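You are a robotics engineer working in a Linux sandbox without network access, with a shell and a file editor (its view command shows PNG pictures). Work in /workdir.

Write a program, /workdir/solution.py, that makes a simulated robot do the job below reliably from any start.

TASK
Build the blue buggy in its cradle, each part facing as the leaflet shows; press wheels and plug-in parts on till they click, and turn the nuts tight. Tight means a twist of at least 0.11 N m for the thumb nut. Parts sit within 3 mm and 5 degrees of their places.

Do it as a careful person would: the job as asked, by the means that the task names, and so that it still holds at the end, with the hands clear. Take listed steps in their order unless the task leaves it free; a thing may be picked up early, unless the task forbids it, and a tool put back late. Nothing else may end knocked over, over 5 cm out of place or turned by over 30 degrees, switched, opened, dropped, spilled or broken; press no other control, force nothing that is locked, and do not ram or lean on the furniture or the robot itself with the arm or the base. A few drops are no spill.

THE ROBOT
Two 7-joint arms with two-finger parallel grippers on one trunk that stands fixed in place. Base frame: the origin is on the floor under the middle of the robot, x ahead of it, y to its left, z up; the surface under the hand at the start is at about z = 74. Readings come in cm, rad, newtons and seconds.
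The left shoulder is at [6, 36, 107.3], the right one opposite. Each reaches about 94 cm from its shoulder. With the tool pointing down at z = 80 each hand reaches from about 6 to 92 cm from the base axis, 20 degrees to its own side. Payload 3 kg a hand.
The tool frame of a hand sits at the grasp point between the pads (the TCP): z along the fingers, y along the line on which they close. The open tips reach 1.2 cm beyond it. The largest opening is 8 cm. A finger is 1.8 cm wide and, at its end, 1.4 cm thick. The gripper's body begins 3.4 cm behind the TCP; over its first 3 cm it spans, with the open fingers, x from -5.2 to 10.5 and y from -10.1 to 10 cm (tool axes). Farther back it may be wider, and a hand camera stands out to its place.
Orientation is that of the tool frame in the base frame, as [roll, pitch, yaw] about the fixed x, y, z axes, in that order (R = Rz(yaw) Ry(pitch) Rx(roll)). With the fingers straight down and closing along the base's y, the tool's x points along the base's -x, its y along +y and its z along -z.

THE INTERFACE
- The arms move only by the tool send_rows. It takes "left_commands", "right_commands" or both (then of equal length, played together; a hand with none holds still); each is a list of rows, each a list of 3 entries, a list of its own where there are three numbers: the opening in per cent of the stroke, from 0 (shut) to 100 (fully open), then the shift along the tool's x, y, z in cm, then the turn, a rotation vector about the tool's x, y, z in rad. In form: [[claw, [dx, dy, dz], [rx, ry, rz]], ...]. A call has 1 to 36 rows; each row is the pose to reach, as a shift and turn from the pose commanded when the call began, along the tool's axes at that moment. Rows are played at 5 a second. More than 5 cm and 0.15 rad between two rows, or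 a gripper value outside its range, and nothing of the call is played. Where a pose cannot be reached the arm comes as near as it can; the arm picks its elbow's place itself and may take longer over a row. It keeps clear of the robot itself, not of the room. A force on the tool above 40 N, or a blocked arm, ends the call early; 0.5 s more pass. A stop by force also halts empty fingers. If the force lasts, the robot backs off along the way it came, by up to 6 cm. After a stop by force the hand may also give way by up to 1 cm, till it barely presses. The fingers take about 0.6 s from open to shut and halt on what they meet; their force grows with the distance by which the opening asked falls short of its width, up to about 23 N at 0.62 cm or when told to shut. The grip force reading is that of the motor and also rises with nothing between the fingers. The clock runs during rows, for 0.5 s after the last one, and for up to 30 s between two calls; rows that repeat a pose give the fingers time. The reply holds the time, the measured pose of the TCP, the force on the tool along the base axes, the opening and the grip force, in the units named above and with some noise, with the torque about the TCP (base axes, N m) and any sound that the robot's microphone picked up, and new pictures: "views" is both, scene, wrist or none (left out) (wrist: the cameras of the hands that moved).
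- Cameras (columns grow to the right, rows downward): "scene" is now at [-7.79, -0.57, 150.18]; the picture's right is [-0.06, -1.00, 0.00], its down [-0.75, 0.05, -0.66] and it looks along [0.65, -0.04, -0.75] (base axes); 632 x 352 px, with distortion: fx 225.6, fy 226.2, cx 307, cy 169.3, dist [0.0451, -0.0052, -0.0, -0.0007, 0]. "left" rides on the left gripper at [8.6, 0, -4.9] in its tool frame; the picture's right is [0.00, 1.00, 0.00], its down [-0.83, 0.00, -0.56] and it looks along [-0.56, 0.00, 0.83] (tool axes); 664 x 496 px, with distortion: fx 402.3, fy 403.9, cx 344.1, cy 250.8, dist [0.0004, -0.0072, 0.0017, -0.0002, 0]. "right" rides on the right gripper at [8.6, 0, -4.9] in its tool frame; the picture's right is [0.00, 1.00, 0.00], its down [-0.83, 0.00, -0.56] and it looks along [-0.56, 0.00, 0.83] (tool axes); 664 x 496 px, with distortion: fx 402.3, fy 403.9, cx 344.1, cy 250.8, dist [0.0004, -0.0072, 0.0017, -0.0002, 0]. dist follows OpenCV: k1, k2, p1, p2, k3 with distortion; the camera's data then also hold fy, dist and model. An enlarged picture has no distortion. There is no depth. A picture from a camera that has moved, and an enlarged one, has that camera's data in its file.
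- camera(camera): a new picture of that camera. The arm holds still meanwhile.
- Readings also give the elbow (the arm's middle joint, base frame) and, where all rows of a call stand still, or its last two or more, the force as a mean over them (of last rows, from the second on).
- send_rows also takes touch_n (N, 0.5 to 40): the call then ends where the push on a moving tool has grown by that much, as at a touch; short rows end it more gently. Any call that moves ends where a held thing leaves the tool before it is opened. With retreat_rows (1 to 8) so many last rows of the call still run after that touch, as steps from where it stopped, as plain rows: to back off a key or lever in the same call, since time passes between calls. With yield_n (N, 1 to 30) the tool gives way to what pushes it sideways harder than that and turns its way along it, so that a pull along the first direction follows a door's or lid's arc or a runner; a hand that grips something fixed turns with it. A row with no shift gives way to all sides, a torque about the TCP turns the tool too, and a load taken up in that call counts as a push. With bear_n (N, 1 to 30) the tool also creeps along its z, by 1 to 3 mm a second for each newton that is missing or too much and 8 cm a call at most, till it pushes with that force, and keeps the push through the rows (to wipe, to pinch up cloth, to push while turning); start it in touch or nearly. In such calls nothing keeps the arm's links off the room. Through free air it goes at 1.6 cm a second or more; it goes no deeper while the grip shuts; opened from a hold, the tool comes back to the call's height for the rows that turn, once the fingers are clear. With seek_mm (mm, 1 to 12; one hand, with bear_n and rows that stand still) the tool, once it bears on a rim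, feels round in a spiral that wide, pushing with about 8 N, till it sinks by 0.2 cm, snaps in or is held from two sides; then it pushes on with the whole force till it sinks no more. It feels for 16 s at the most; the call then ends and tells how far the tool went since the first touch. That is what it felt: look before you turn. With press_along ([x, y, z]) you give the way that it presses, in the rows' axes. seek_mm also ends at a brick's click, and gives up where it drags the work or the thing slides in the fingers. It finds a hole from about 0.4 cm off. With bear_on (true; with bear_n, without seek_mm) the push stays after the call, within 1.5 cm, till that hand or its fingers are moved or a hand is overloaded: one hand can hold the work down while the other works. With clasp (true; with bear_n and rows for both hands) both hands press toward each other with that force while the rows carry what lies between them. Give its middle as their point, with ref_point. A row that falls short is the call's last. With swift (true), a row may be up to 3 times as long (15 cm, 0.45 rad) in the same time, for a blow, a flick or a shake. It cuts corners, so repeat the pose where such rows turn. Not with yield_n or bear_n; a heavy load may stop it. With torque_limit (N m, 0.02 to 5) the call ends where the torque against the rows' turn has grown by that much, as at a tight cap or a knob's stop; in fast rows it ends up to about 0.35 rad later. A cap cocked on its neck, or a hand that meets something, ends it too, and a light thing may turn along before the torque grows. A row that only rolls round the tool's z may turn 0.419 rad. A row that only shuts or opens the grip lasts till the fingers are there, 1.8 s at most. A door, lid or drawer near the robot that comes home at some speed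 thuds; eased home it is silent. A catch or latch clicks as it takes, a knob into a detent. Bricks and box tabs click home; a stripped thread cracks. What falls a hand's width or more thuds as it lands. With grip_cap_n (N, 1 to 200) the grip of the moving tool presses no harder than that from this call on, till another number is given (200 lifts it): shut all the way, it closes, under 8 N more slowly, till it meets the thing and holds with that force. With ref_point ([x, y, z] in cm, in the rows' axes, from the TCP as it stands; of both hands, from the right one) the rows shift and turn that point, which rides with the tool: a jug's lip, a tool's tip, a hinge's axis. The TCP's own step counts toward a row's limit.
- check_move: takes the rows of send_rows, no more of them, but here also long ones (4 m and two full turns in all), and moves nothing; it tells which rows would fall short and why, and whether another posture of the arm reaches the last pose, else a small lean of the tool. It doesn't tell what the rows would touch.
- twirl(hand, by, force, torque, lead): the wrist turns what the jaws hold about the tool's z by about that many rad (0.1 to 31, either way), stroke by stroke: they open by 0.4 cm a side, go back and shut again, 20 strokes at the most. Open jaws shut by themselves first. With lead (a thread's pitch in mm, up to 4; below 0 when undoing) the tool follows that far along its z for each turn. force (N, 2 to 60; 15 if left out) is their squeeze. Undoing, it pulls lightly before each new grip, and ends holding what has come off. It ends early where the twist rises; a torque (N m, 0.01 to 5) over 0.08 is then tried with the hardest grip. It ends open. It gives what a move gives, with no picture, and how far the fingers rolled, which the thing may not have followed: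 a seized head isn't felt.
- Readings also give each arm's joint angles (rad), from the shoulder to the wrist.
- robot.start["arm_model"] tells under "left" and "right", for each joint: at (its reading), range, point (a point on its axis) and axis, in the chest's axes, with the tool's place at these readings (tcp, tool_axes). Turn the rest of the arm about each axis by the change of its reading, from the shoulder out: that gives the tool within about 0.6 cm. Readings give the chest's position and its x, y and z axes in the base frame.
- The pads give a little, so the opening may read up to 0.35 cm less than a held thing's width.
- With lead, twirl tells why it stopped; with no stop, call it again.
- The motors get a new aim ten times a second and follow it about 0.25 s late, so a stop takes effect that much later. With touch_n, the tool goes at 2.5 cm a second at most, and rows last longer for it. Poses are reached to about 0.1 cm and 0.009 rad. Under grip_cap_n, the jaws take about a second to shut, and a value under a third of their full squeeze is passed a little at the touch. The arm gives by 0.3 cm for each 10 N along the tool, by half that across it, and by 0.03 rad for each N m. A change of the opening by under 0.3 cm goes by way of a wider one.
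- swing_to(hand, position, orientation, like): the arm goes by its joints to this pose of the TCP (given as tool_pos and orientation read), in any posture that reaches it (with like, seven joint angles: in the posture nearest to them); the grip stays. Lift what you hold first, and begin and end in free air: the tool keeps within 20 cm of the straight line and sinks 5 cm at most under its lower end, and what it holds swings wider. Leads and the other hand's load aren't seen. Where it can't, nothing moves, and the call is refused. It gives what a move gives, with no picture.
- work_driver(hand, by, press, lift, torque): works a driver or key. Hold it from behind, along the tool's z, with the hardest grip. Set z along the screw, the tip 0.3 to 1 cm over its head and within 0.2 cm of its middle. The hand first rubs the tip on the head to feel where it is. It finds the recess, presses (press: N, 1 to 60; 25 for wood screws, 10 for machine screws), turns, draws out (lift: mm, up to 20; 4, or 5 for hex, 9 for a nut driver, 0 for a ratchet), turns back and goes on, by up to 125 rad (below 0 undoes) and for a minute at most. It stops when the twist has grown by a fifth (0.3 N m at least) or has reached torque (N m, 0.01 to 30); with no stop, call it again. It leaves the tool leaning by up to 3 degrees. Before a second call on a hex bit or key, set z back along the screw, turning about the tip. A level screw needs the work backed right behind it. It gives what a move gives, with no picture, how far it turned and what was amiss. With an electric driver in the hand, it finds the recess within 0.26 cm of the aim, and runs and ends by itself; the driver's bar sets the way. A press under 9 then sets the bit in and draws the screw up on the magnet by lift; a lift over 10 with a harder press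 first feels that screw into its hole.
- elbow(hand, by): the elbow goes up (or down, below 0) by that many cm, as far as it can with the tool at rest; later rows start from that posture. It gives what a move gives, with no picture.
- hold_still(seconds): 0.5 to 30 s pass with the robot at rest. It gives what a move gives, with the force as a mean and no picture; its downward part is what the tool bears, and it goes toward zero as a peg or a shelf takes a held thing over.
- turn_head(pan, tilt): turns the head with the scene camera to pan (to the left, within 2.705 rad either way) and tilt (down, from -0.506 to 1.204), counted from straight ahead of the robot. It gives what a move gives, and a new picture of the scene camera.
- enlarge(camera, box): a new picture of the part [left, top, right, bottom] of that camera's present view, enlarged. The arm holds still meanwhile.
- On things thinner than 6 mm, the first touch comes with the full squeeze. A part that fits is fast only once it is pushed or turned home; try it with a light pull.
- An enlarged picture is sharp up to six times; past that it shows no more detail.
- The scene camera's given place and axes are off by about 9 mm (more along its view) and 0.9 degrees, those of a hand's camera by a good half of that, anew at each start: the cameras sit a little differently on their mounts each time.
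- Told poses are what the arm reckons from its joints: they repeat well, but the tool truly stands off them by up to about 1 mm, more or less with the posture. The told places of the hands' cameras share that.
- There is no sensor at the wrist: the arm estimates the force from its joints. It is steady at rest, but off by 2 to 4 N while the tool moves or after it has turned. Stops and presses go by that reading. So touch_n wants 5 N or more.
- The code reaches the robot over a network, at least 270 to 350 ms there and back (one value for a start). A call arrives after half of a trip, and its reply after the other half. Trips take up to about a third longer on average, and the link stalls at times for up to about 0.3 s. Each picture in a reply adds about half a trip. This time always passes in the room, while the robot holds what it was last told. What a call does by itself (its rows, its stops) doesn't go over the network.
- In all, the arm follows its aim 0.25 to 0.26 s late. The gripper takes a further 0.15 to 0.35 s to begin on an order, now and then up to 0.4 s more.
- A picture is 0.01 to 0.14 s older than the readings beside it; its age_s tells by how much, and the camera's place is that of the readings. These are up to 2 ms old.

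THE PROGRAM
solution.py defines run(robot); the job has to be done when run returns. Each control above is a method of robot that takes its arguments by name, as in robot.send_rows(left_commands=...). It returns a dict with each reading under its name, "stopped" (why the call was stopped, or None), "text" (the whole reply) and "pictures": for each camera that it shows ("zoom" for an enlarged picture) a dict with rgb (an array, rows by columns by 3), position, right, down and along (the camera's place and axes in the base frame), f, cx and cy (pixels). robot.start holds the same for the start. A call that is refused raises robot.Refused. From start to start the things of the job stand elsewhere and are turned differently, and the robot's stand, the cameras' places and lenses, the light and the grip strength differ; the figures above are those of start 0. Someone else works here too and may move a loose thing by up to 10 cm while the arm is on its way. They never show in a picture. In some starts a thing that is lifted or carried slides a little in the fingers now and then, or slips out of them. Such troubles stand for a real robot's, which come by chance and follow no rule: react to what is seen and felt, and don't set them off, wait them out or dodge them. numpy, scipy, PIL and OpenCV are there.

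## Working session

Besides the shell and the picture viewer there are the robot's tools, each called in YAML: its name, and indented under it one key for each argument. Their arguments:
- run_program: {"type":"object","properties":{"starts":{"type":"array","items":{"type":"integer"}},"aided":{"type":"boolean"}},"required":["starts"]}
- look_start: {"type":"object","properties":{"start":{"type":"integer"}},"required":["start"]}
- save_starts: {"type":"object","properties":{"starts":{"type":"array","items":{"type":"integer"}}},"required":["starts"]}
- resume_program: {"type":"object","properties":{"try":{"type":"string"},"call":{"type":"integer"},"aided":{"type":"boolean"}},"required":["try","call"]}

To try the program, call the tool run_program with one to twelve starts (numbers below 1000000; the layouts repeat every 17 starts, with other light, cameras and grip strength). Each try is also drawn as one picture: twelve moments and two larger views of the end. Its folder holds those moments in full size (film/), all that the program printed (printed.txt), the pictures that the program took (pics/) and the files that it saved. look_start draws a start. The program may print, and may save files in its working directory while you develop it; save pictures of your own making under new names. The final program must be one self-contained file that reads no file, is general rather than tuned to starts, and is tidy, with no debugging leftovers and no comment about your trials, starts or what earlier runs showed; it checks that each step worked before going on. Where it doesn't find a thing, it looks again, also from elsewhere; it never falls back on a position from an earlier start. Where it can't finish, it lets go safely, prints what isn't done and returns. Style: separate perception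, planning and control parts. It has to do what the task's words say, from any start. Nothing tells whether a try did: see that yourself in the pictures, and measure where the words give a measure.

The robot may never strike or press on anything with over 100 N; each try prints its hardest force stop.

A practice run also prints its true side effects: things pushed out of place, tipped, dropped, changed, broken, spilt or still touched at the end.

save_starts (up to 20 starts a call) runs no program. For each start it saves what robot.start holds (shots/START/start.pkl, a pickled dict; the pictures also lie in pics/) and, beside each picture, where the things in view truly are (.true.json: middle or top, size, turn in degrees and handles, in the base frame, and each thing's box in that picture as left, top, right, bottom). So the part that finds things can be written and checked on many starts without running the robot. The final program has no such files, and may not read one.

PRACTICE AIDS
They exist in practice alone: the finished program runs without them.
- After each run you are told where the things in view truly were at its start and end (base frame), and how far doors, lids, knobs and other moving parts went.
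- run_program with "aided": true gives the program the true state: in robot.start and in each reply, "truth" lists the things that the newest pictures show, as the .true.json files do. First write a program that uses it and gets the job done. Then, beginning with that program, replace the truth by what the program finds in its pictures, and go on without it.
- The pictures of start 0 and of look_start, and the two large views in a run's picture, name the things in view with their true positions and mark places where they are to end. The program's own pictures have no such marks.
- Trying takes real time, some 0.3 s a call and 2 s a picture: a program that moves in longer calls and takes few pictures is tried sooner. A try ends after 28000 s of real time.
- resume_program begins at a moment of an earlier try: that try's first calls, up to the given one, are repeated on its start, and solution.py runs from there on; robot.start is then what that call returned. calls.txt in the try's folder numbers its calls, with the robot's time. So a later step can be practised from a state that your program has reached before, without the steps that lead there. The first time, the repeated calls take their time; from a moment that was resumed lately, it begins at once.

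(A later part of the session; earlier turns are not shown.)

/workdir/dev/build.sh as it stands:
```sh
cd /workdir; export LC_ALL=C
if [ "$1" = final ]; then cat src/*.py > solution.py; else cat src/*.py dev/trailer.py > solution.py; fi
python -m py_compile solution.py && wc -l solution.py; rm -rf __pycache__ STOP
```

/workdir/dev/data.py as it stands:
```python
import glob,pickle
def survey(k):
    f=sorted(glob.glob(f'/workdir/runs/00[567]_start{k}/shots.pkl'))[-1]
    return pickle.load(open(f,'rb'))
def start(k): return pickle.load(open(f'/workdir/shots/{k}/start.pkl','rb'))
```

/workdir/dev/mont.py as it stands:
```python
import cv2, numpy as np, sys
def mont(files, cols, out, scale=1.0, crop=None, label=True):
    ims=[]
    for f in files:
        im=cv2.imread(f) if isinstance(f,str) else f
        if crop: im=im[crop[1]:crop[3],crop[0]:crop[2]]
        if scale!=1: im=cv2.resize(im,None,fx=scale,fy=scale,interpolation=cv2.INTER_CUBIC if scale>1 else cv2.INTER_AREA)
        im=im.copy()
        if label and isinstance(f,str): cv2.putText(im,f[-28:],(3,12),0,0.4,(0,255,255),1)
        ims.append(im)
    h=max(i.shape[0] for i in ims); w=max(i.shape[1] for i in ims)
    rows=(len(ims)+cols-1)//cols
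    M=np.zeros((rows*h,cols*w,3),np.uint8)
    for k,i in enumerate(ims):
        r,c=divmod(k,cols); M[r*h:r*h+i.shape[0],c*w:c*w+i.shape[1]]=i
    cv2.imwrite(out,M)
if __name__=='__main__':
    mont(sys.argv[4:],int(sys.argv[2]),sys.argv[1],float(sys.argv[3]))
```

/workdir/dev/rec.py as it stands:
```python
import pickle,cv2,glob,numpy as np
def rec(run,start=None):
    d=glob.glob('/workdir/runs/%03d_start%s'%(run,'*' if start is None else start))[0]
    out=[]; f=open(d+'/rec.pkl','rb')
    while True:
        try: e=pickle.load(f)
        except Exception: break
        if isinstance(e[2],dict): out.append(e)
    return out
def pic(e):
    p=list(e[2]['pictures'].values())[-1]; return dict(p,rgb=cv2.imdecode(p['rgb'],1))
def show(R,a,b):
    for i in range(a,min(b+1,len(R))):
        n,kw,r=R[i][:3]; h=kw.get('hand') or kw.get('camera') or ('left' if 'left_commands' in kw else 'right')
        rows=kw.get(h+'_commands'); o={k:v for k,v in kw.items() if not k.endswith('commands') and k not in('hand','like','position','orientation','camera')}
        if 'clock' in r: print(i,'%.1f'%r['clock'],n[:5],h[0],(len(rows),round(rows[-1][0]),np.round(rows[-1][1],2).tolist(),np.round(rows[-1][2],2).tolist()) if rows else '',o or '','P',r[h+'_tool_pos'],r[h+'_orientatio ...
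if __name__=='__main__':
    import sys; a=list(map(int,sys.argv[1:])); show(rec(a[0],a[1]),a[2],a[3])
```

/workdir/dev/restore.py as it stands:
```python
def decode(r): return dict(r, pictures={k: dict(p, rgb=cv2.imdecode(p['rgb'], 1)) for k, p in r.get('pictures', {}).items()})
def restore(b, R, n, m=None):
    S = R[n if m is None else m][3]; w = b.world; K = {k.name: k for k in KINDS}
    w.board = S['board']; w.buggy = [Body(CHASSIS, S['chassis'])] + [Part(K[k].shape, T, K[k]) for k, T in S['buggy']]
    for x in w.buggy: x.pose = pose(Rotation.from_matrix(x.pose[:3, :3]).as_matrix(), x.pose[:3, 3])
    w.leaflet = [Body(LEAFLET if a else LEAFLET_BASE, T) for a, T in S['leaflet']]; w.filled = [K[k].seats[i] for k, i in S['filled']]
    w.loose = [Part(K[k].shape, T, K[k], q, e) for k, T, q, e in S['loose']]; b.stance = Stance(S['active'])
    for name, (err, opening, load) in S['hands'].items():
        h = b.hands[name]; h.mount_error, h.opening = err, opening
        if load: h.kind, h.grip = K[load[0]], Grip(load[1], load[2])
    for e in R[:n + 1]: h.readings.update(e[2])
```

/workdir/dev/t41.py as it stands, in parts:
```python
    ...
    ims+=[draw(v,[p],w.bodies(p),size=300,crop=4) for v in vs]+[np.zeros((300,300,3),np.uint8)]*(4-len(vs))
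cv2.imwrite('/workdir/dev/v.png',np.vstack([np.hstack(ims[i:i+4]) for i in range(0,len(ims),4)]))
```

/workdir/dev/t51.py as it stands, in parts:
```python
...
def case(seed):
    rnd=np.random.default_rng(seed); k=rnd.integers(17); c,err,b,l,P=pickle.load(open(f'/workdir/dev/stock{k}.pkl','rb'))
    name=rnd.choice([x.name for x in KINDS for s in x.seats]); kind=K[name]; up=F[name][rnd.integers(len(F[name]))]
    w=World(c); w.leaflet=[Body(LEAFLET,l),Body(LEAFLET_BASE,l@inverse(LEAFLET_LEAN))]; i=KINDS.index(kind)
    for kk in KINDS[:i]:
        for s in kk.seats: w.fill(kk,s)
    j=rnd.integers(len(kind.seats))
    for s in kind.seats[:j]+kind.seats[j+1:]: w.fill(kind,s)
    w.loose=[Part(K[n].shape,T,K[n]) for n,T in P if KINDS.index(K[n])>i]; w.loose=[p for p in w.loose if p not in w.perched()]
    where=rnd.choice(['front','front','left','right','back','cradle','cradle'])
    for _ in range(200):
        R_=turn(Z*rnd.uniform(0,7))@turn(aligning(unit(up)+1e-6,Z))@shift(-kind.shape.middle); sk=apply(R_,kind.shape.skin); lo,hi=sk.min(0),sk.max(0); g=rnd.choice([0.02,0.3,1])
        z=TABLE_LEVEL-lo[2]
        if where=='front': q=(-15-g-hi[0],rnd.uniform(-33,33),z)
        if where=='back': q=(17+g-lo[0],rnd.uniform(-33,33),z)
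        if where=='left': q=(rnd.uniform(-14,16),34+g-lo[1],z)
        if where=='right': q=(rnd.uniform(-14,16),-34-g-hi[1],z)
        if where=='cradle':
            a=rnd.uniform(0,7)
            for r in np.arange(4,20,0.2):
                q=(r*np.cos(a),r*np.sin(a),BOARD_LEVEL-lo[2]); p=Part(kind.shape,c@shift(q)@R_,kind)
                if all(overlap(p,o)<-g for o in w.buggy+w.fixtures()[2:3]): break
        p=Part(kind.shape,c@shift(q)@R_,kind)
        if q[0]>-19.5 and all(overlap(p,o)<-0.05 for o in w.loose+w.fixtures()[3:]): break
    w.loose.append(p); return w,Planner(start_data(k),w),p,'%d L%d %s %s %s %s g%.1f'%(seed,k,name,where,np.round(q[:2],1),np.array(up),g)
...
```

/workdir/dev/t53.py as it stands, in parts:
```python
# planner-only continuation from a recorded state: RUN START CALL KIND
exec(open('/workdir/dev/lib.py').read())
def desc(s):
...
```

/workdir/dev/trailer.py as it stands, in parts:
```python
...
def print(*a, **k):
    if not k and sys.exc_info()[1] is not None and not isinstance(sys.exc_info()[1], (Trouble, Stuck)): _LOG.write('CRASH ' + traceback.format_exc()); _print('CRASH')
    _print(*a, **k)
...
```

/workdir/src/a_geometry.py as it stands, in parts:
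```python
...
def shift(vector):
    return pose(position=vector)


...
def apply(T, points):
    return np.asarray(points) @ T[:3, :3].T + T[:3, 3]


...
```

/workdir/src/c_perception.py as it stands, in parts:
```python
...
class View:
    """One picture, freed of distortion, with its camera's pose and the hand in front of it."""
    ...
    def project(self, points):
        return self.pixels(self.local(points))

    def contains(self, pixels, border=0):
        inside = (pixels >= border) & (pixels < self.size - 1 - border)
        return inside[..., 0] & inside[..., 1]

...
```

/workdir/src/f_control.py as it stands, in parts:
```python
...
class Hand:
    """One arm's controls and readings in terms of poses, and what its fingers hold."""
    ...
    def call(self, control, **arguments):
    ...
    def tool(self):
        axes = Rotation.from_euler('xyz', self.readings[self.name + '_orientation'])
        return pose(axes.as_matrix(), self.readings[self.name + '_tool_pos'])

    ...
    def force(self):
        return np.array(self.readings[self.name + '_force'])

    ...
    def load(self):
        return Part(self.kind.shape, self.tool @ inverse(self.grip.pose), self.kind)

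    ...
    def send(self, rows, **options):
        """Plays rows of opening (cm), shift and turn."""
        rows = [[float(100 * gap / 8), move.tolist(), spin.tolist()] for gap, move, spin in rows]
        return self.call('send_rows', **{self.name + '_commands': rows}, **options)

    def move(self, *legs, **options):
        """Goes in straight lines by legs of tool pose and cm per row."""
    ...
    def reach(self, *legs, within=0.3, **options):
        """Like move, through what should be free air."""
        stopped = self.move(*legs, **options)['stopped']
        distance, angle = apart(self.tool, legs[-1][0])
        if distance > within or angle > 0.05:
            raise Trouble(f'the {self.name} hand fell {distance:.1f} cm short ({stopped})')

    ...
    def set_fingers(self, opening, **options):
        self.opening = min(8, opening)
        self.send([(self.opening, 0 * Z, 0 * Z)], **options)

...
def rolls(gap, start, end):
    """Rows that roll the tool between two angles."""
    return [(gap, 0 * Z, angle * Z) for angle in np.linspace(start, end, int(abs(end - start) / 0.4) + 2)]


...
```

```bash
cd /workdir; rm -f dev/v.png; cat > /tmp/a.py <<'E'
exec(open('/workdir/dev/lib.py').read())
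ims=[]
for k in range(17):
    c,err,b,l,P=pickle.load(open(f'/workdir/dev/stock{k}.pkl','rb'))
    S=survey_data(k); S=S if isinstance(S,list) else sum(S.values(),[])
    y,z=np.meshgrid(np.linspace(9,-21,480),np.linspace(11,0,176)); pts=apply(l,np.dstack([0*y,y,z]))
    best=None
    for p in S:
        if not isinstance(p,dict) or 'rgb' not in p: continue
        v=View(p); px=np.float32(v.project(pts)); ok=v.contains(px).mean()
        area=cv2.contourArea(px[[0,0,-1,-1],[0,-1,-1,0]]); s=ok**8*min(area,1e5)
        if best is None or s>best[0]: best=s,cv2.remap(v.rgb,px,None,cv2.INTER_CUBIC)
    im=np.ascontiguousarray(np.uint8(255*np.clip(best[1][:,:,::-1]/np.percentile(best[1],90),0,1)**0.7)); cv2.putText(im,str(k),(3,20),0,0.7,(0,0,255),2); ims.append(im)
mont(ims,4,'/workdir/dev/v.png')
E
python /tmp/a.py
```

```text
(no output)
```

View /workdir/dev/v.png

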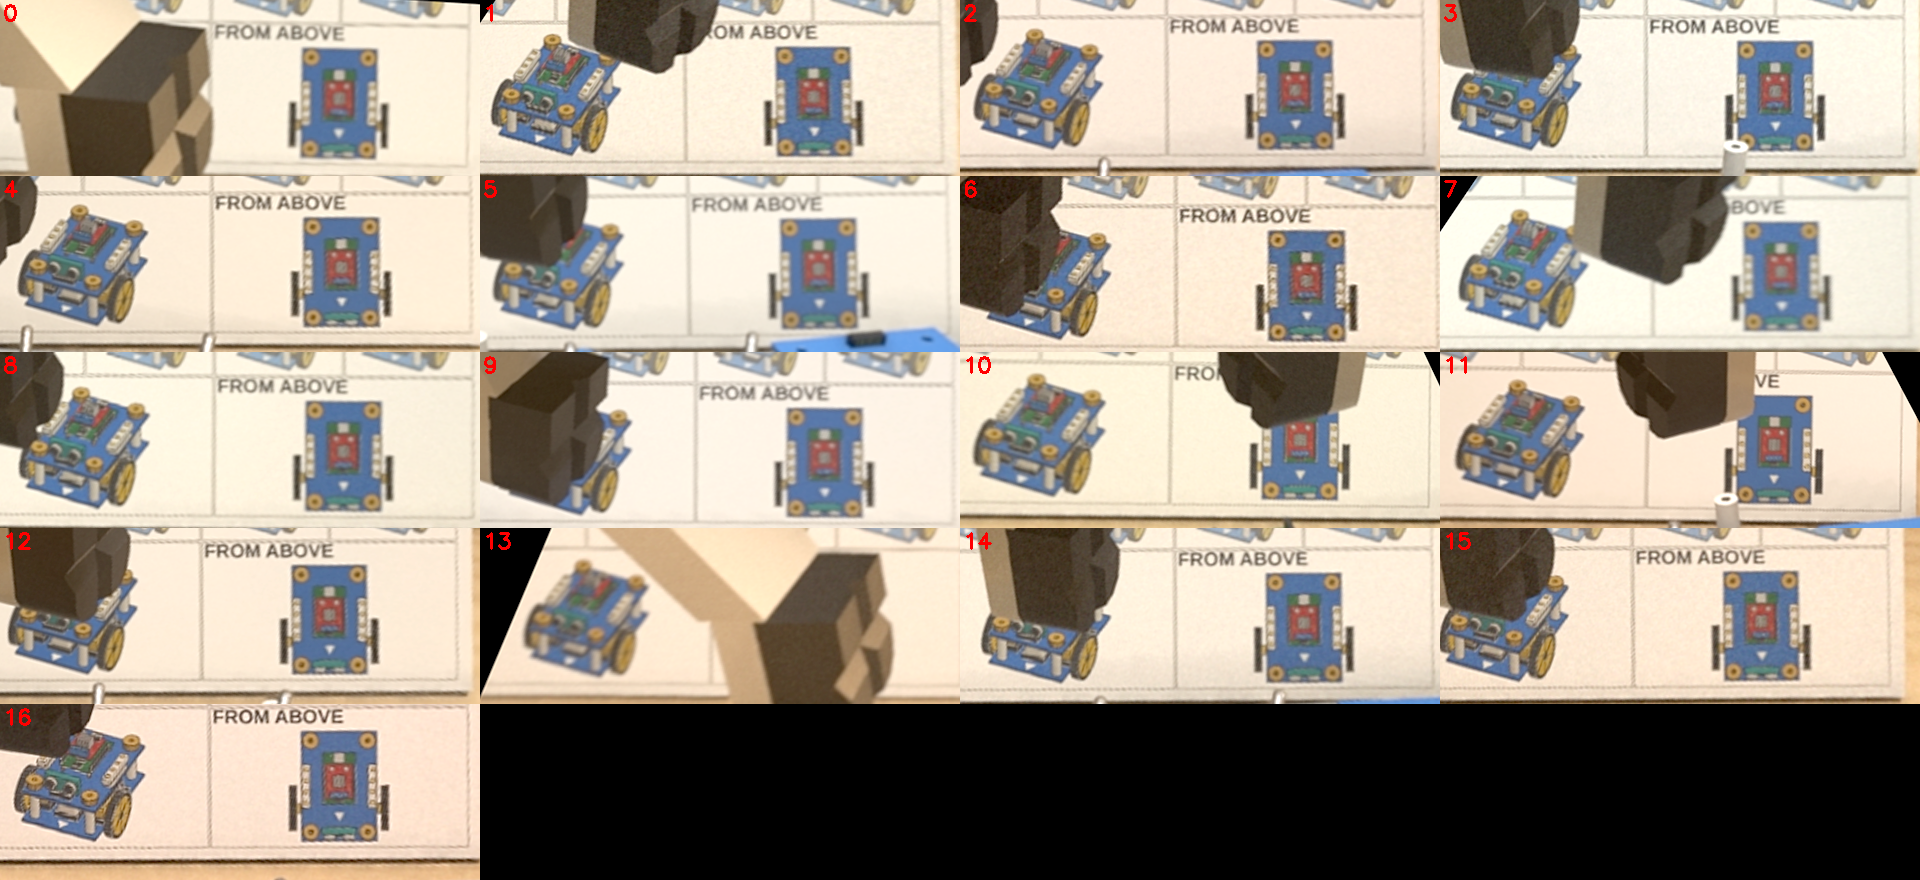

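```bash
cd /workdir; cat > dev/t54.py <<'E'
# twist (wrist torque about z while the pads slip, less that of a free nut) for each nut
import sys,glob,numpy as np
sys.path.insert(0,'/workdir/dev')
from rec import rec
np.set_printoptions(precision=2,suppress=True,linewidth=200)
A,B=[],[]
for run in sys.argv[1:]:
  for f in sorted(glob.glob('/workdir/runs/%s_*/rec.pkl'%run)):
    r_,k=map(int,f.split('/')[3].split('_start')); R=rec(r_,k); out=[]; snd=[]
    for n in range(len(R)-6):
        if isinstance(R[n][2],dict) and R[n][2].get('heard'): snd+=R[n][2]['heard'].split(', ')
        def ang(r):
            c=r[1].get('left_commands') or r[1].get('right_commands') if r[0]=='send_rows' else None
            return round(c[0][2][2],2) if c and len(c)==1 and c[0][0]==0 else None
        if [ang(R[n+i]) for i in range(5)]==[0,.2,.2,.2,.2]:
            h='left' if 'left_commands' in R[n][1] else 'right'
            g=np.array([R[n+i][2][h+'_finger_gap'] for i in range(1,5)]); t=np.array([R[n+i][2][h+'_wrist_torque'][2] for i in range(1,5)])
            tight=np.ptp(g)>0.045; (A if tight else B).append(t.mean()); out.append('%s%.2f'%('T' if tight else 'f',t.mean()))
    print(k,' '.join(out),{s:snd.count(s) for s in set(snd)})
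print('tight',len(A),np.percentile(A,[0,10,50,90,100]),'free',len(B),np.percentile(B,[0,10,50,90,100]) if B else '')
E
python dev/t54.py 042 043
```

```text
202 T0.12 T0.00 T-0.01 T0.12 {'snap': 6}
203 T0.28 T0.25 T0.14 T0.13 {'snap': 6}
204 T-0.18 T0.06 T0.26 T0.10 {'snap': 6}
205  {}
206 T0.08 T-0.19 {}
207 T0.14 T-0.01 T0.03 T-0.05 {'snap': 6}
208 T0.06 T0.10 T-0.11 T0.00 {'snap': 6}
210 T-0.17 T-0.00 T-0.28 T-0.15 {'snap': 6}
211 T0.07 T0.04 T0.02 T0.03 {'snap': 6}
212 T0.01 T-0.05 T0.02 T-0.12 {'snap': 6}
205 T0.20 T0.23 T-0.02 T0.14 {'snap': 6}
206 T0.04 T-0.11 T-0.04 {}
209 T-0.20 T0.01 T0.10 T-0.07 {'snap': 7}
213 T0.15 T0.03 T0.06 T0.09 {'snap': 6, 'thud': 1}
214 T0.03 T0.12 T0.07 T0.12 {'snap': 6}
215 T-0.01 T0.00 T0.05 T0.20 {'snap': 6}
216 T0.01 T-0.07 T-0.08 T-0.04 {'snap': 6, 'thud': 1}
217 T0.10 T0.11 T0.26 T0.17 {'snap': 6}
218 T0.09 T0.15 T0.05 T-0.09 {'snap': 6}
223 T0.08 T0.07 T0.13 T-0.06 {'snap': 6}
tight 73 [-0.28 -0.11  0.04  0.16  0.28] free 0 
```

```bash
cd /workdir; sed -i "s/t=np.array(\[R\[n+i\]\[2\]\[h+'_wrist_torque'\]\[2\] for i in range(1,5)\])/t=np.array([R[n+i][2][h+'_wrist_torque'][2] for i in range(-1,6)]); t=t-t[0]; C.append(t); G.append(g); F.append(R[n+2][2][h+'_grasp_force']); t=t[2:6]/; s/^A,B=\[\],\[\]/A,B,C,G,F=[],[],[],[],[]/; s/for n in range(len(R)-6):/for n in range(len(R)):/; s/if \[ang/if n<len(R)-6 and [ang/" dev/t54.py; echo "print('mean',np.mean(C,0),'sd',np.std(C,0)); print('gap ptp',np.percentile(np.ptp(G,axis=1),[0,10,50,100]),'grip',np.percentile(F,[0,10,50,100]))" >> dev/t54.py; python dev/t54.py 042 043
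```

```text
202 T0.02 T0.03 T0.01 T-0.01 {'snap': 7}
203 T0.24 T0.16 T0.14 T0.14 {'snap': 7}
204 T0.10 T0.18 T0.28 T0.15 {'snap': 7}
205  {}
206 T0.11 T0.10 {}
207 T0.02 T0.07 T0.05 T-0.11 {'snap': 7}
208 T0.27 T0.09 T-0.08 T0.12 {'snap': 7}
210 T-0.08 T0.10 T-0.02 T-0.05 {'snap': 7}
211 T0.15 T0.10 T0.20 T0.17 {'snap': 7}
212 T0.01 T0.08 T-0.05 T-0.01 {'snap': 7}
205 T0.24 T0.31 T0.05 T0.05 {'snap': 7}
206 T0.13 T0.05 T0.07 {}
209 T0.11 T0.15 T0.08 T0.15 {'snap': 7}
213 T0.12 T0.07 T0.08 T0.17 {'thud': 1, 'snap': 7}
214 T0.17 T0.03 T0.01 T0.16 {'snap': 7}
215 T0.03 T0.03 T0.05 T0.18 {'snap': 7}
216 T-0.00 T-0.03 T0.11 T-0.07 {'thud': 1, 'snap': 7}
217 T0.13 T0.12 T0.02 T0.13 {'snap': 7}
218 T0.09 T0.05 T0.07 T-0.04 {'snap': 7}
223 T0.08 T0.12 T0.14 T-0.11 {'snap': 7}
tight 73 [-0.11 -0.04  0.08  0.18  0.31] free 0 
mean [ 0.    0.01  0.07  0.11  0.06  0.09 -0.  ] sd [0.   0.06 0.13 0.14 0.14 0.14 0.08]
gap ptp [0.07 0.08 0.11 0.13] grip [17.4  19.32 22.5  25.8 ]
```

```bash
cd /workdir; cat dev/trailer.py | cut -c1-200 | sed -n 1,100p; cat > /tmp/a.py <<'E'
import sys,glob,numpy as np
sys.path.insert(0,'/workdir/dev')
from rec import rec
for f in sorted(glob.glob('/workdir/runs/04[23]_*/rec.pkl')):
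    r_,k=map(int,f.split('/')[3].split('_start')); R=rec(r_,k)
    g=[max(r[2]['left_grasp_force'],r[2]['right_grasp_force']) for r in R if r[0]=='send_rows' and r[1].get('grip_cap_n')==200 and isinstance(r[2],dict)]
    if g: print(k,round(np.median(g),1),end='; ')
E
python /tmp/a.py
```

```text
# ---- development harness (not part of the final program)
import os, time, pickle, traceback, sys
cv2.setNumThreads(1)
np.set_printoptions(suppress=True, precision=2, linewidth=250)
_LOG = open(os.environ.get('DEVLOG', 'log.txt'), 'w'); _S = {'clock': 0, 'n': 0, 't0': time.time(), 'truth': [], 'depth': 0}
_NAMES = {'drive motor':'motor','buggy battery':'battery','deck spacer':'spacer','upper deck':'deck','drive wheel':'wheel','thumb nut':'nut','computer board':'computer','driver board':'driver','range 
def _say(*a): print('%d %.0fs' % (_S['n'], _S['clock']), ' '.join(' '.join(map(str, a)).split()).replace('[ ', '['), file=_LOG, flush=True)
def _rpy(T): return Rotation.from_matrix(T[:3, :3]).as_euler('xyz', degrees=True).round().astype(int)
def _d(A, B):
    s = step_between(A, B); return '%s %s' % (s[:3].round(2), (s[3:] / DEG).round(1))
def _part(p):
    s = '%s %s %s q%.2f' % (p.kind.name, p.middle.round(1), _rpy(p.pose), p.quality)
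    c = [t for t in _S['truth'] if _NAMES.get(t['name']) == p.kind.name]
    if c:
        t = min(c, key=lambda t: np.linalg.norm(t['centre'] - p.middle)); s += ' err%s' % (p.middle - t['centre']).round(2)
    return s
def _st(s): return '-' if not s else '%s lean%.0f w%.1f c%.1f' % (s.hand[0], np.arccos(np.clip(-s.tool[2, 2], -1, 1)) / DEG, s.grip.width, s.cost + s.grip.cost)
def _snap():
    b = _S.get('b')
    if not b: return None
    w = b.world
    return dict(board=w.board, chassis=w.chassis, leaflet=[(x.shape is LEAFLET, x.pose) for x in w.leaflet], buggy=[(p.kind.name, p.pose) for p in w.buggy[1:]],
                filled=[(k.name, i) for k in KINDS for i, s in enumerate(k.seats) if any(s is f for f in w.filled)], loose=[(p.kind.name, p.pose, p.quality, p.examined) for p in w.loose],
                hands={n: (h.mount_error, h.opening, h.kind and (h.kind.name, h.grip.pose, h.grip.width)) for n, h in b.hands.items()}, active=b.stance.hand)
class _Rec:
    def __init__(s, robot):
        s._r = robot; s.start = robot.start; s.Refused = robot.Refused; s._f = open(os.environ.get('DEVREC', 'rec.pkl'), 'wb'); s._dump('start', {}, robot.start)
    def _dump(s, name, kw, r):
        if isinstance(r, dict): r = dict(r, pictures={k: dict(p, rgb=cv2.imencode('.png', p['rgb'])[1]) for k, p in r.get('pictures', {}).items()})
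        pickle.dump((name, kw, r, _snap()), s._f); s._f.flush()
    def __getattr__(s, name):
        def f(**kw):
            try: r = getattr(s._r, name)(**kw)
            except s.Refused as e:
                _say('REFUSED', name, str(e)[:150]); s._dump(name, kw, str(e)); raise
            _S['n'] += 1; _S['clock'] = r.get('clock', _S['clock'])
            if r.get('pictures'): _S['truth'] = r.get('truth', [])
            s._dump(name, kw, r)
            heard = [l for l in r['text'].split('\n') if 'heard' in l]
            h = kw.get('hand') or ('left' if 'left_commands' in kw else 'right')
            if r['stopped'] or heard or name == 'twirl': _say('   ', name, str(r['stopped']).replace('the force on the tool changed by as much as was asked', 'TOUCH').split(';')[0], *heard, 'F', r.get
            if os.path.exists('/workdir/STOP'): raise SystemExit
            return r
        return f
def _wrap(cls, name, before=None, after=None):
    f = getattr(cls, name)
    def g(self, *a, **k):
        m = before(self, *a, **k) if before else None
        r = f(self, *a, **k)
        if after: after(self, r, m, *a)
        return r
    setattr(cls, name, g)
_wrap(Trouble, '__init__', lambda s, m: _say('TROUBLE', m))
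_print = print
def print(*a, **k):
    if not k and sys.exc_info()[1] is not None and not isinstance(sys.exc_info()[1], (Trouble, Stuck)): _LOG.write('CRASH ' + traceback.format_exc()); _print('CRASH')
    _print(*a, **k)
_wrap(World, 'take_stock', lambda s, v: list(s.loose), lambda s, r, m, v: ([_say('  found', _part(p)) for p in s.loose if p not in m and (m or p.quality < 0.7 or p.pose[2, 2] < .99 and p.kind.name not
_wrap(World, 'forget_absent', lambda s, v: list(s.loose), lambda s, r, m, v: [_say('  forgot', _part(p)) for p in m if p not in s.loose])
_wrap(World, 'examine', lambda s, p, v: p.pose, lambda s, r, m, p, v: _say('  examine', _part(p), len(v), 'moved %.2f %.2f' % mismatch(p.kind, m, p.pose)))
_wrap(World, 'confirm', lambda s, p, v: p.pose, lambda s, r, m, p, v: _say('  confirm', r, _part(p), _d(m, p.pose), 'q', np.array(_S['q'][:1] + [max(_S['q'][1:] or [0])])))
_wrap(World, 'prepare', lambda s, *a: _S.update(q=[]))
_wrap(World, 'follow_buggy', lambda s, *a: s.chassis, lambda s, r, m, *a: _say('  buggy %.2f' % max(_S['fit'][-2:]), _d(s.board, s.chassis), r))
_wrap(World, 'find_held', lambda s, *a: _S.update(q=[]), lambda s, r, m, p, T, v: _say('  held', _d(inverse(T) @ p.pose @ shift(p.shape.middle), inverse(T) @ r.pose @ shift(p.shape.middle)), 'q', np.a
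_wrap(World, 'find_seated', None, lambda s, r, m, k, seat, v: _say('  seated', k.name, _d(s.chassis @ seat @ shift(k.shape.middle), r.pose @ shift(k.shape.middle)), 'q%.2f' % r.quality))
_wrap(Planner, 'next_move', lambda s, *a, **k: time.process_time(), lambda s, m, t, *a: _say('PLAN', _part(m.part).partition(' err')[0] if m.part else None, '|', _st(m.take), '|', _st(m.leave), 'SPOT'
_wrap(Builder, 'push_home', lambda s, h, *a: h.force, lambda s, r, m, h, seat, goal, *a: _say('  push', r, _d(goal, h.tool), 'dF', h.force - m))
_wrap(Hand, 'close_on', None, lambda s, r, m, k, g: _say('  gap', s.gap, s.readings[s.name + '_grasp_force']))
_wrap(Builder, '__init__', None, lambda s, *a: _S.update(b=s))
_wrap(Planner, 'route', None, lambda s, r, m, *a: r or len(a) > 5 or pickle.dump((_S['n'], _snap(), a[:4]), open('route%d.pkl' % _S['n'], 'wb')))
_wrap(Hand, 'seek', lambda s, *a: s.tool, lambda s, r, m, *a: _say('  SEEK', _d(m, s.tool), r['text'].partition('head pan')[2].partition('\n')[2][:300]))
_fit_edges = fit_edges
def fit_edges(*a, **k):
    f = _fit_edges(*a, **k); _S['fit'] = _S.get('fit', [])[-1:] + [f.agreement]; return f
_wrap(Builder, 'screw_down', None, lambda s, r, m, *a: _say('  SCREW', r))
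_wrap(Hand, 'send', None, lambda s, r, m, *a: _S.update(gaps=_S.get('gaps', [])[-5:] + [(s.gap, r[s.name + '_wrist_torque'][2])]))
_wrap(Hand, 'slips_round', None, lambda s, r, m: _say('  slips', r, np.array(_S['gaps']).T))
_judge = judge
def judge(*a, **k):
    p = _judge(*a, **k); _S.setdefault('q', []).append(p.quality); return p
_run = run
_START = int(os.getcwd().rpartition('start')[2] or 0) if 'start' in os.getcwd() else 0
exec(open('/workdir/dev/opts.py').read())
def run(robot):
    try: _run(_Rec(robot))
    except SystemExit: pass
    except Exception: _LOG.write(traceback.format_exc()); print('CRASH')
    _say('END real %.0fs cpu %.0fs' % (time.time() - _S['t0'], time.process_time()))
202 43.9; 203 30.9; 204 31.1; 206 38.1; 207 36.9; 208 33.0; 210 32.9; 211 35.0; 212 27.0; 205 39.1; 206 38.0; 209 45.1; 213 24.0; 214 24.0; 215 32.1; 216 37.0; 217 23.0; 218 35.9; 223 34.2; 
```

```bash
cd /workdir; cat > dev/opts.py <<'E'
_slips=Hand.slips_round
def _exp(h):
    if not _slips(h): return False
    T=lambda r:r[h.name+'_wrist_torque'][2]
    def yaw():
        t=[t for t in h.call('camera',camera=h.name).get('truth',[]) if t['name']=='thumb nut']
        t=min(t,key=lambda t:np.linalg.norm(t['centre']-h.tool[:3,3])); return '%d'%t['yaw']
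    def cycle(d,cap,back=True):
        h.send([(0,0*Z,0*Z)],grip_cap_n=cap)
        r=h.send(rolls(0,0,d)[1:]+[(0,0*Z,d*Z)]*3); g,f=h.gap,r[h.name+'_grasp_force']
        o=h.send([(2.7,0*Z,0*Z)]*4)
        o=h.call('hold_still',seconds=0.6)
        if back: h.send(rolls(2.7,0,-d))
        return T(r)-T(o),g,f
    y0=yaw()
    A=np.array([cycle(d,24) for d in np.arange(1,9)*0.1])
    print('yaw',y0,'scan twist',A[:,0],'gap',A[:,1],'grip',A[:,2].mean().round(1),'yaw',yaw())
    cycle(-1.0,200,False); out=['loosened '+yaw()]
    for k in range(14):
        t,g,f=cycle(0.1,24,False); out.append('%s:%.2f'%(yaw(),t))
    print(*out)
    raise SystemExit
Hand.slips_round=_exp
E
sh dev/build.sh
```

```text
2383 solution.py
```

run_program:
  starts: [216,212,217,202]
  aided: true

```text
start 216: the program ran to its end; ended at 657 s after 318 calls; force stops 0; side effects: none; picture: runs/045_start216/film.png
truly, at the start (base frame, cm): drive motor middle [46.6, 9.4, 76.9], turned 5.0 degrees; drive motor middle [46.6, -17.4, 76.9], turned 175.0 degrees; buggy battery middle [70.4, 35.0, 75.6], turned -165.0 degrees; deck spacer middle [38.6, 23.3, 77.7], turned -162.0 degrees; deck spacer middle [36.0, 8.1, 75.9], turned 147.0 degrees; deck spacer middle [38.6, 13.8, 77.7], turned -76.0 degrees; deck spacer middle [64.6, -9.2, 77.7], turned 18.0 degrees; upper deck middle [60.0, -19.0, 77.4], turned -90.0 degrees; drive wheel middle [46.4, 34.3, 74.7], turned -40.0 degrees; drive wheel middle [65.6, -39.9, 75.4], turned -108.0 degrees; thumb nut middle [51.7, 27.7, 76.4], turned -65.0 degrees; thumb nut middle [59.2, 33.7, 74.6], turned -64.0 degrees; thumb nut middle [40.5, -1.6, 76.4], turned -15.0 degrees; thumb nut middle [66.0, -5.8, 76.4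], turned 100.0 degrees; computer board middle [40.7, -39.4, 76.3], turned -42.0 degrees; driver board middle [60.1, -28.7, 76.9], turned -70.0 degrees
truly, at the end (base frame, cm): drive motor middle [52.3, 0.1, 79.5], turned 10.0 degrees; drive motor middle [52.3, -8.3, 79.5], turned 180.0 degrees; deck spacer middle [47.2, -7.7, 80.3], turned -107.0 degrees; deck spacer middle [58.8, -7.7, 80.3], turned 152.0 degrees; deck spacer middle [47.2, -0.5, 80.3], turned -67.0 degrees; deck spacer middle [58.8, -0.5, 80.3], turned -18.0 degrees; upper deck middle [53.0, -4.1, 82.2], turned -90.0 degrees; drive wheel middle [46.4, 34.3, 74.7], turned -40.0 degrees; drive wheel middle [65.6, -40.0, 75.3], turned -107.0 degrees; thumb nut middle [51.7, 27.7, 76.4], turned -65.0 degrees; thumb nut middle [47.2, -0.4, 83.2], turned -102.0 degrees; thumb nut middle [40.5, -1.6, 76.4], turned -15.0 degrees; thumb nut middle [66.0, -5.8, 76.4], turned 100.0 degrees; computer board middle [40.7, -39.6, 76.3], turned -44.0 degrees; driver board middle [60.1, -28.7, 76.9], turned -70.0 degrees; range finder middle [69.1, -30.2, 77.2], turned -47.0 degrees
Setback: the deck slipped in the fingers.
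yaw -110 scan twist [ 0.04  0.07  0.09 -0.03 -0.1  -0.06 -0.03  0.04] gap [1.86 1.9  1.94 1.94 1.9  1.9  1.82 1.82] grip 21.5 yaw -112
loosened -55 -60:-0.01 -66:0.08 -71:0.03 -75:0.01 -79:0.13 -85:0.16 -90:0.11 -96:0.07 -101:0.07 -101:0.07 -102:0.25 -102:0.08 -102:-0.01 -102:0.04

start 212: the program ran to its end; ended at 623 s after 311 calls; force stops 0; side effects: none; picture: runs/045_start212/film.png
truly, at the start (base frame, cm): drive motor middle [41.6, 9.4, 76.9], turned 5.0 degrees; drive motor middle [41.6, -17.4, 76.9], turned 175.0 degrees; buggy battery middle [37.2, -12.3, 77.4], turned 93.0 degrees; deck spacer middle [32.2, 29.0, 75.9], turned -49.0 degrees; deck spacer middle [50.0, 27.9, 77.7], turned 26.0 degrees; deck spacer middle [69.1, 24.1, 75.9], turned 127.0 degrees; deck spacer middle [57.3, 12.2, 77.7], turned 107.0 degrees; upper deck middle [55.0, -19.0, 77.4], turned -90.0 degrees; drive wheel middle [39.2, 32.1, 75.3], turned 122.0 degrees; drive wheel middle [35.2, -1.7, 76.5], turned 147.0 degrees; thumb nut middle [52.5, 33.3, 74.6], turned -31.0 degrees; thumb nut middle [62.2, -1.2, 76.4], turned -174.0 degrees; thumb nut middle [31.6, 6.7, 74.9], turned 90.0 degrees; thumb nut middle [31.5, 14.8, 74.9], turned -96.0 degrees; computer board middle [40.9, -24.5, 76.8], turned 125.0 degrees; driver board middle [41.7, -42.5, 75.1], turned 45.0 degrees
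truly, at the end (base frame, cm): drive motor middle [47.3, 0.1, 79.5], turned 10.0 degrees; drive motor middle [47.2, -8.2, 79.5], turned 180.0 degrees; buggy battery middle [48.0, -4.1, 80.0], turned 90.0 degrees; deck spacer middle [42.1, -7.6, 80.3], turned 174.0 degrees; deck spacer middle [42.2, -0.4, 80.3], turned 126.0 degrees; deck spacer middle [53.8, -7.7, 80.3], turned 94.0 degrees; upper deck middle [47.9, -4.1, 82.2], turned -90.0 degrees; drive wheel middle [39.2, 32.1, 75.3], turned 122.0 degrees; drive wheel middle [35.2, -1.7, 76.5], turned 147.0 degrees; thumb nut middle [52.5, 33.3, 74.6], turned -31.0 degrees; thumb nut middle [42.2, -0.4, 83.2], turned 27.0 degrees; thumb nut middle [31.6, 6.7, 74.9], turned 90.0 degrees; thumb nut middle [31.5, 14.8, 74.9], turned -96.0 degrees; computer board middle [40.9, -24.5, 76.8], turned 125.0 degrees; driver board middle [41.7, -42.5, 75.1], turned 45.0 degrees; range finder middle [61.3, -41.1, 74.8], turned 9.0 degrees
yaw 21 scan twist [ 0.21  0.12  0.19  0.14 -0.17  0.05  0.11 -0.11] gap [1.83 1.86 1.89 1.92 1.89 1.89 1.83 1.8 ] grip 22.8 yaw 18
loosened 79 74:-0.04 68:0.00 63:0.01 57:-0.07 52:-0.09 47:0.14 41:0.23 36:0.07 30:0.13 28:0.24 27:0.10 27:-0.05 27:0.03 27:0.07

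start 217: the program ran to its end; ended at 651 s after 307 calls; force stops 0; side effects: none; picture: runs/045_start217/film.png
truly, at the start (base frame, cm): drive motor middle [36.6, 4.4, 76.9], turned 5.0 degrees; drive motor middle [36.6, -22.3, 76.9], turned 175.0 degrees; buggy battery middle [36.5, 27.8, 76.8], turned 1.0 degrees; deck spacer middle [54.5, 22.8, 77.7], turned 77.0 degrees; deck spacer middle [39.7, 9.6, 77.7], turned 162.0 degrees; deck spacer middle [39.4, 16.0, 77.7], turned 12.0 degrees; deck spacer middle [54.0, -13.5, 77.7], turned 167.0 degrees; upper deck middle [42.5, -33.8, 77.4], turned 149.0 degrees; drive wheel middle [59.8, 23.5, 76.5], turned 87.0 degrees; drive wheel middle [28.2, -35.6, 76.5], turned -2.0 degrees; thumb nut middle [45.6, 28.2, 74.6], turned 64.0 degrees; thumb nut middle [26.1, 18.9, 74.6], turned -95.0 degrees; thumb nut middle [26.2, 5.8, 74.6], turned 160.0 degrees; thumb nut middle [26.1, -5.7, 74.6], turned -92.0 degrees; computer board middle [42.0, -47.2, 75.0], turned -90.0 degrees; driver board middle [60.1, -36.9, 76.9], turned -128.0 degrees
truly, at the end (base frame, cm): drive motor middle [42.4, -4.7, 79.5], turned 7.0 degrees; drive motor middle [42.2, -13.0, 79.5], turned 176.0 degrees; buggy battery middle [43.0, -8.8, 80.0], turned -92.0 degrees; deck spacer middle [48.7, -12.6, 80.3], turned 48.0 degrees; deck spacer middle [37.1, -12.3, 80.3], turned 72.0 degrees; deck spacer middle [48.9, -5.4, 80.3], turned 122.0 degrees; upper deck middle [43.0, -8.8, 82.2], turned -92.0 degrees; drive wheel middle [59.8, 23.5, 76.5], turned 87.0 degrees; drive wheel middle [28.2, -35.6, 76.5], turned -2.0 degrees; thumb nut middle [45.6, 28.2, 74.6], turned 64.0 degrees; thumb nut middle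 [26.1, 18.9, 74.6], turned -95.0 degrees; thumb nut middle [26.2, 5.8, 74.6], turned 160.0 degrees; thumb nut middle [48.9, -5.5, 83.2], turned -166.0 degrees; computer board middle [42.0, -47.2, 75.0], turned -90.0 degrees; driver board middle [60.1, -36.9, 76.9], turned -128.0 degrees; range finder middle [50.8, -48.1, 74.8], turned -173.0 degrees
yaw -168 scan twist [-0.04  0.02  0.09  0.07  0.    0.19 -0.03  0.05] gap [1.85 1.79 1.82 1.87 1.9  1.9  1.9  1.9 ] grip 22.9 yaw -169
loosened -145 -149:0.08 -154:-0.02 -159:0.14 -163:0.16 -163:0.15 -164:0.11 -164:0.08 -164:0.10 -164:-0.02 -164:-0.02 -164:-0.06 -165:0.08 -166:0.12 -166:0.12

start 202: the program ran to its end; ended at 673 s after 322 calls; force stops 0; side effects: none; picture: runs/045_start202/film.png
truly, at the start (base frame, cm): drive motor middle [41.6, 14.4, 76.9], turned 5.0 degrees; drive motor middle [41.6, -12.4, 76.9], turned 175.0 degrees; buggy battery middle [47.6, 34.5, 77.4], turned 98.0 degrees; deck spacer middle [30.7, 12.6, 75.9], turned 92.0 degrees; deck spacer middle [53.5, 38.8, 75.9], turned 61.0 degrees; deck spacer middle [62.1, 18.9, 77.7], turned 3.0 degrees; deck spacer middle [31.9, 8.7, 75.9], turned -175.0 degrees; upper deck middle [56.1, -14.2, 77.4], turned -90.0 degrees; drive wheel middle [46.1, 22.0, 76.5], turned 130.0 degrees; drive wheel middle [33.9, -32.3, 76.5], turned 75.0 degrees; thumb nut middle [63.3, 10.7, 76.4], turned -128.0 degrees; thumb nut middle [70.8, 35.3, 74.6], turned 34.0 degrees; thumb nut middle [47.6, 13.3, 76.4], turned 73.0 degrees; thumb nut middle [41.1, 8.6, 76.4], turned -1.0 degrees; computer board middle [63.4, -30.3, 76.8], turned 70.0 degrees; driver board middle [47.3, -26.0, 76.9], turned 149.0 degrees
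truly, at the end (base frame, cm): drive motor middle [47.4, 5.2, 79.5], turned 2.0 degrees; drive motor middle [47.2, -3.1, 79.5], turned 171.0 degrees; buggy battery middle [48.0, 1.1, 80.0], turned 88.0 degrees; deck spacer middle [42.1, -2.3, 80.3], turned 42.0 degrees; deck spacer middle [53.7, -2.7, 80.3], turned -25.0 degrees; deck spacer middle [42.3, 4.8, 80.3], turned -167.0 degrees; upper deck middle [48.0, 1.1, 82.2], turned -92.0 degrees; drive wheel middle [46.1, 22.0, 76.5], turned 130.0 degrees; drive wheel middle [33.9, -32.3, 76.5], turned 75.0 degrees; thumb nut middle [42.1, -2.3, 83.2], turned -124.0 degrees; thumb nut middle [70.8, 35.3, 74.6], turned 34.0 degrees; thumb nut middle [47.6, 13.3, 76.4], turned 73.0 degrees; thumb nut middle [41.1, 8.6, 76.4], turned -1.0 degrees; computer board middle [63.4, -30.3, 76.8], turned 70.0 degrees; driver board middle [47.3, -26.0, 76.9], turned 149.0 degrees; range finder middle [59.2, -22.4, 77.2], turned 13.0 degrees
Setback: the fingers closed to 0.0 cm on the motor.
yaw -128 scan twist [ 0.   -0.04  0.18  0.02  0.04  0.17  0.05  0.06] gap [1.87 1.81 1.81 1.86 1.9  1.92 1.92 1.91] grip 22.3 yaw -129
loosened -72 -78:-0.02 -80:0.02 -76:0.03 -81:-0.07 -86:0.08 -90:-0.10 -96:0.00 -102:0.06 -107:0.04 -112:0.02 -117:0.03 -122:0.06 -123:0.04 -124:0.15
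```

```bash
cd /workdir; cat > dev/opts.py <<'E'
_slips=Hand.slips_round
def _exp(h):
    if not _slips(h): return False
    hold=h.tool
    def T(n): return np.array([h.call('hold_still',seconds=0.5)[h.name+'_wrist_torque'][2] for _ in range(n)])
    def yaw():
        A=h.call('camera',camera=h.name).get('truth',[]); t=[t for t in A if t['name']=='thumb nut']; d=[t['yaw'] for t in A if t['name']=='upper deck']
        t=min(t,key=lambda t:np.linalg.norm(t['centre']-h.tool[:3,3])); return t['yaw']-(d[0] if d else -90)
    y0=yaw(); Yw=lambda:int((y0-yaw()+180)%360-180)
    def loosen():
        h.reach((hold,0.5),within=2); h.send(2*(rolls(2.7,0,0.7)+rolls(0,0.7,0))+[(2.7,0*Z,0*Z)],grip_cap_n=200); return Yw()
    print('loosened',loosen())
    for q in (0.11,0.16,0.22):
        r=h.call('twirl',hand=h.name,by=2.0,torque=q,force=10); print('twirl',q,Yw(),r['text'].partition('head pan')[2].partition('\n')[2][:150].replace('\n',' '))
    h.set_fingers(2.7); h.move((hold,0.5)); print('loosened',loosen())
    for cap in (3,6,12,18,24,32,200):
        h.send(3*(rolls(0,0,np.pi/2)+rolls(2.7,np.pi/2,0)),grip_cap_n=cap); y=Yw(); s=''
        if cap in (24,200):
            g=[]
            for a in np.arange(4)*0.2: h.send(rolls(2.7,0,a)+[(0,0*Z,a*Z)]); g.append(h.gap); h.send(rolls(2.7,0,-a))
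            a=np.argmin(g)*0.2
            for d in (0.15,0.25):
                r=h.send(rolls(2.7,0,a)+rolls(0,a,a+d)); A=T(6); gap=h.gap; h.set_fingers(2.7); B=T(6); h.send(rolls(2.7,0,-a-d))
                s+=' | grip %.0f gap %.2f first %.2f then %s mean %.3f sd %.2f'%(r[h.name+'_grasp_force'],gap,r[h.name+'_wrist_torque'][2]-B.mean(),A-B.mean(),A.mean()-B.mean(),B.std())
        print('cap',cap,'angle',y,s,sorted(h.sounds))
    for cap in (12,24):
        h.reach((shift(0.35*Z)@hold,0.3),within=2); h.set_fingers(0,grip_cap_n=cap); f0=h.force[2]; F=[]
        for k in range(9):
            h.send([(0,0.1*Z,0*Z)]); F.append((h.tool[2,3]-hold[2,3],h.force[2]-f0))
            if F[-1][0]<-0.25 or F[-1][1]>30: break
        h.set_fingers(2.7); print('push',cap,*np.array(F).T)
    h.reach((shift(2*Z)@hold,0.5),within=2)
    raise SystemExit
Hand.slips_round=_exp
E
sh dev/build.sh
```

```text
2383 solution.py
```

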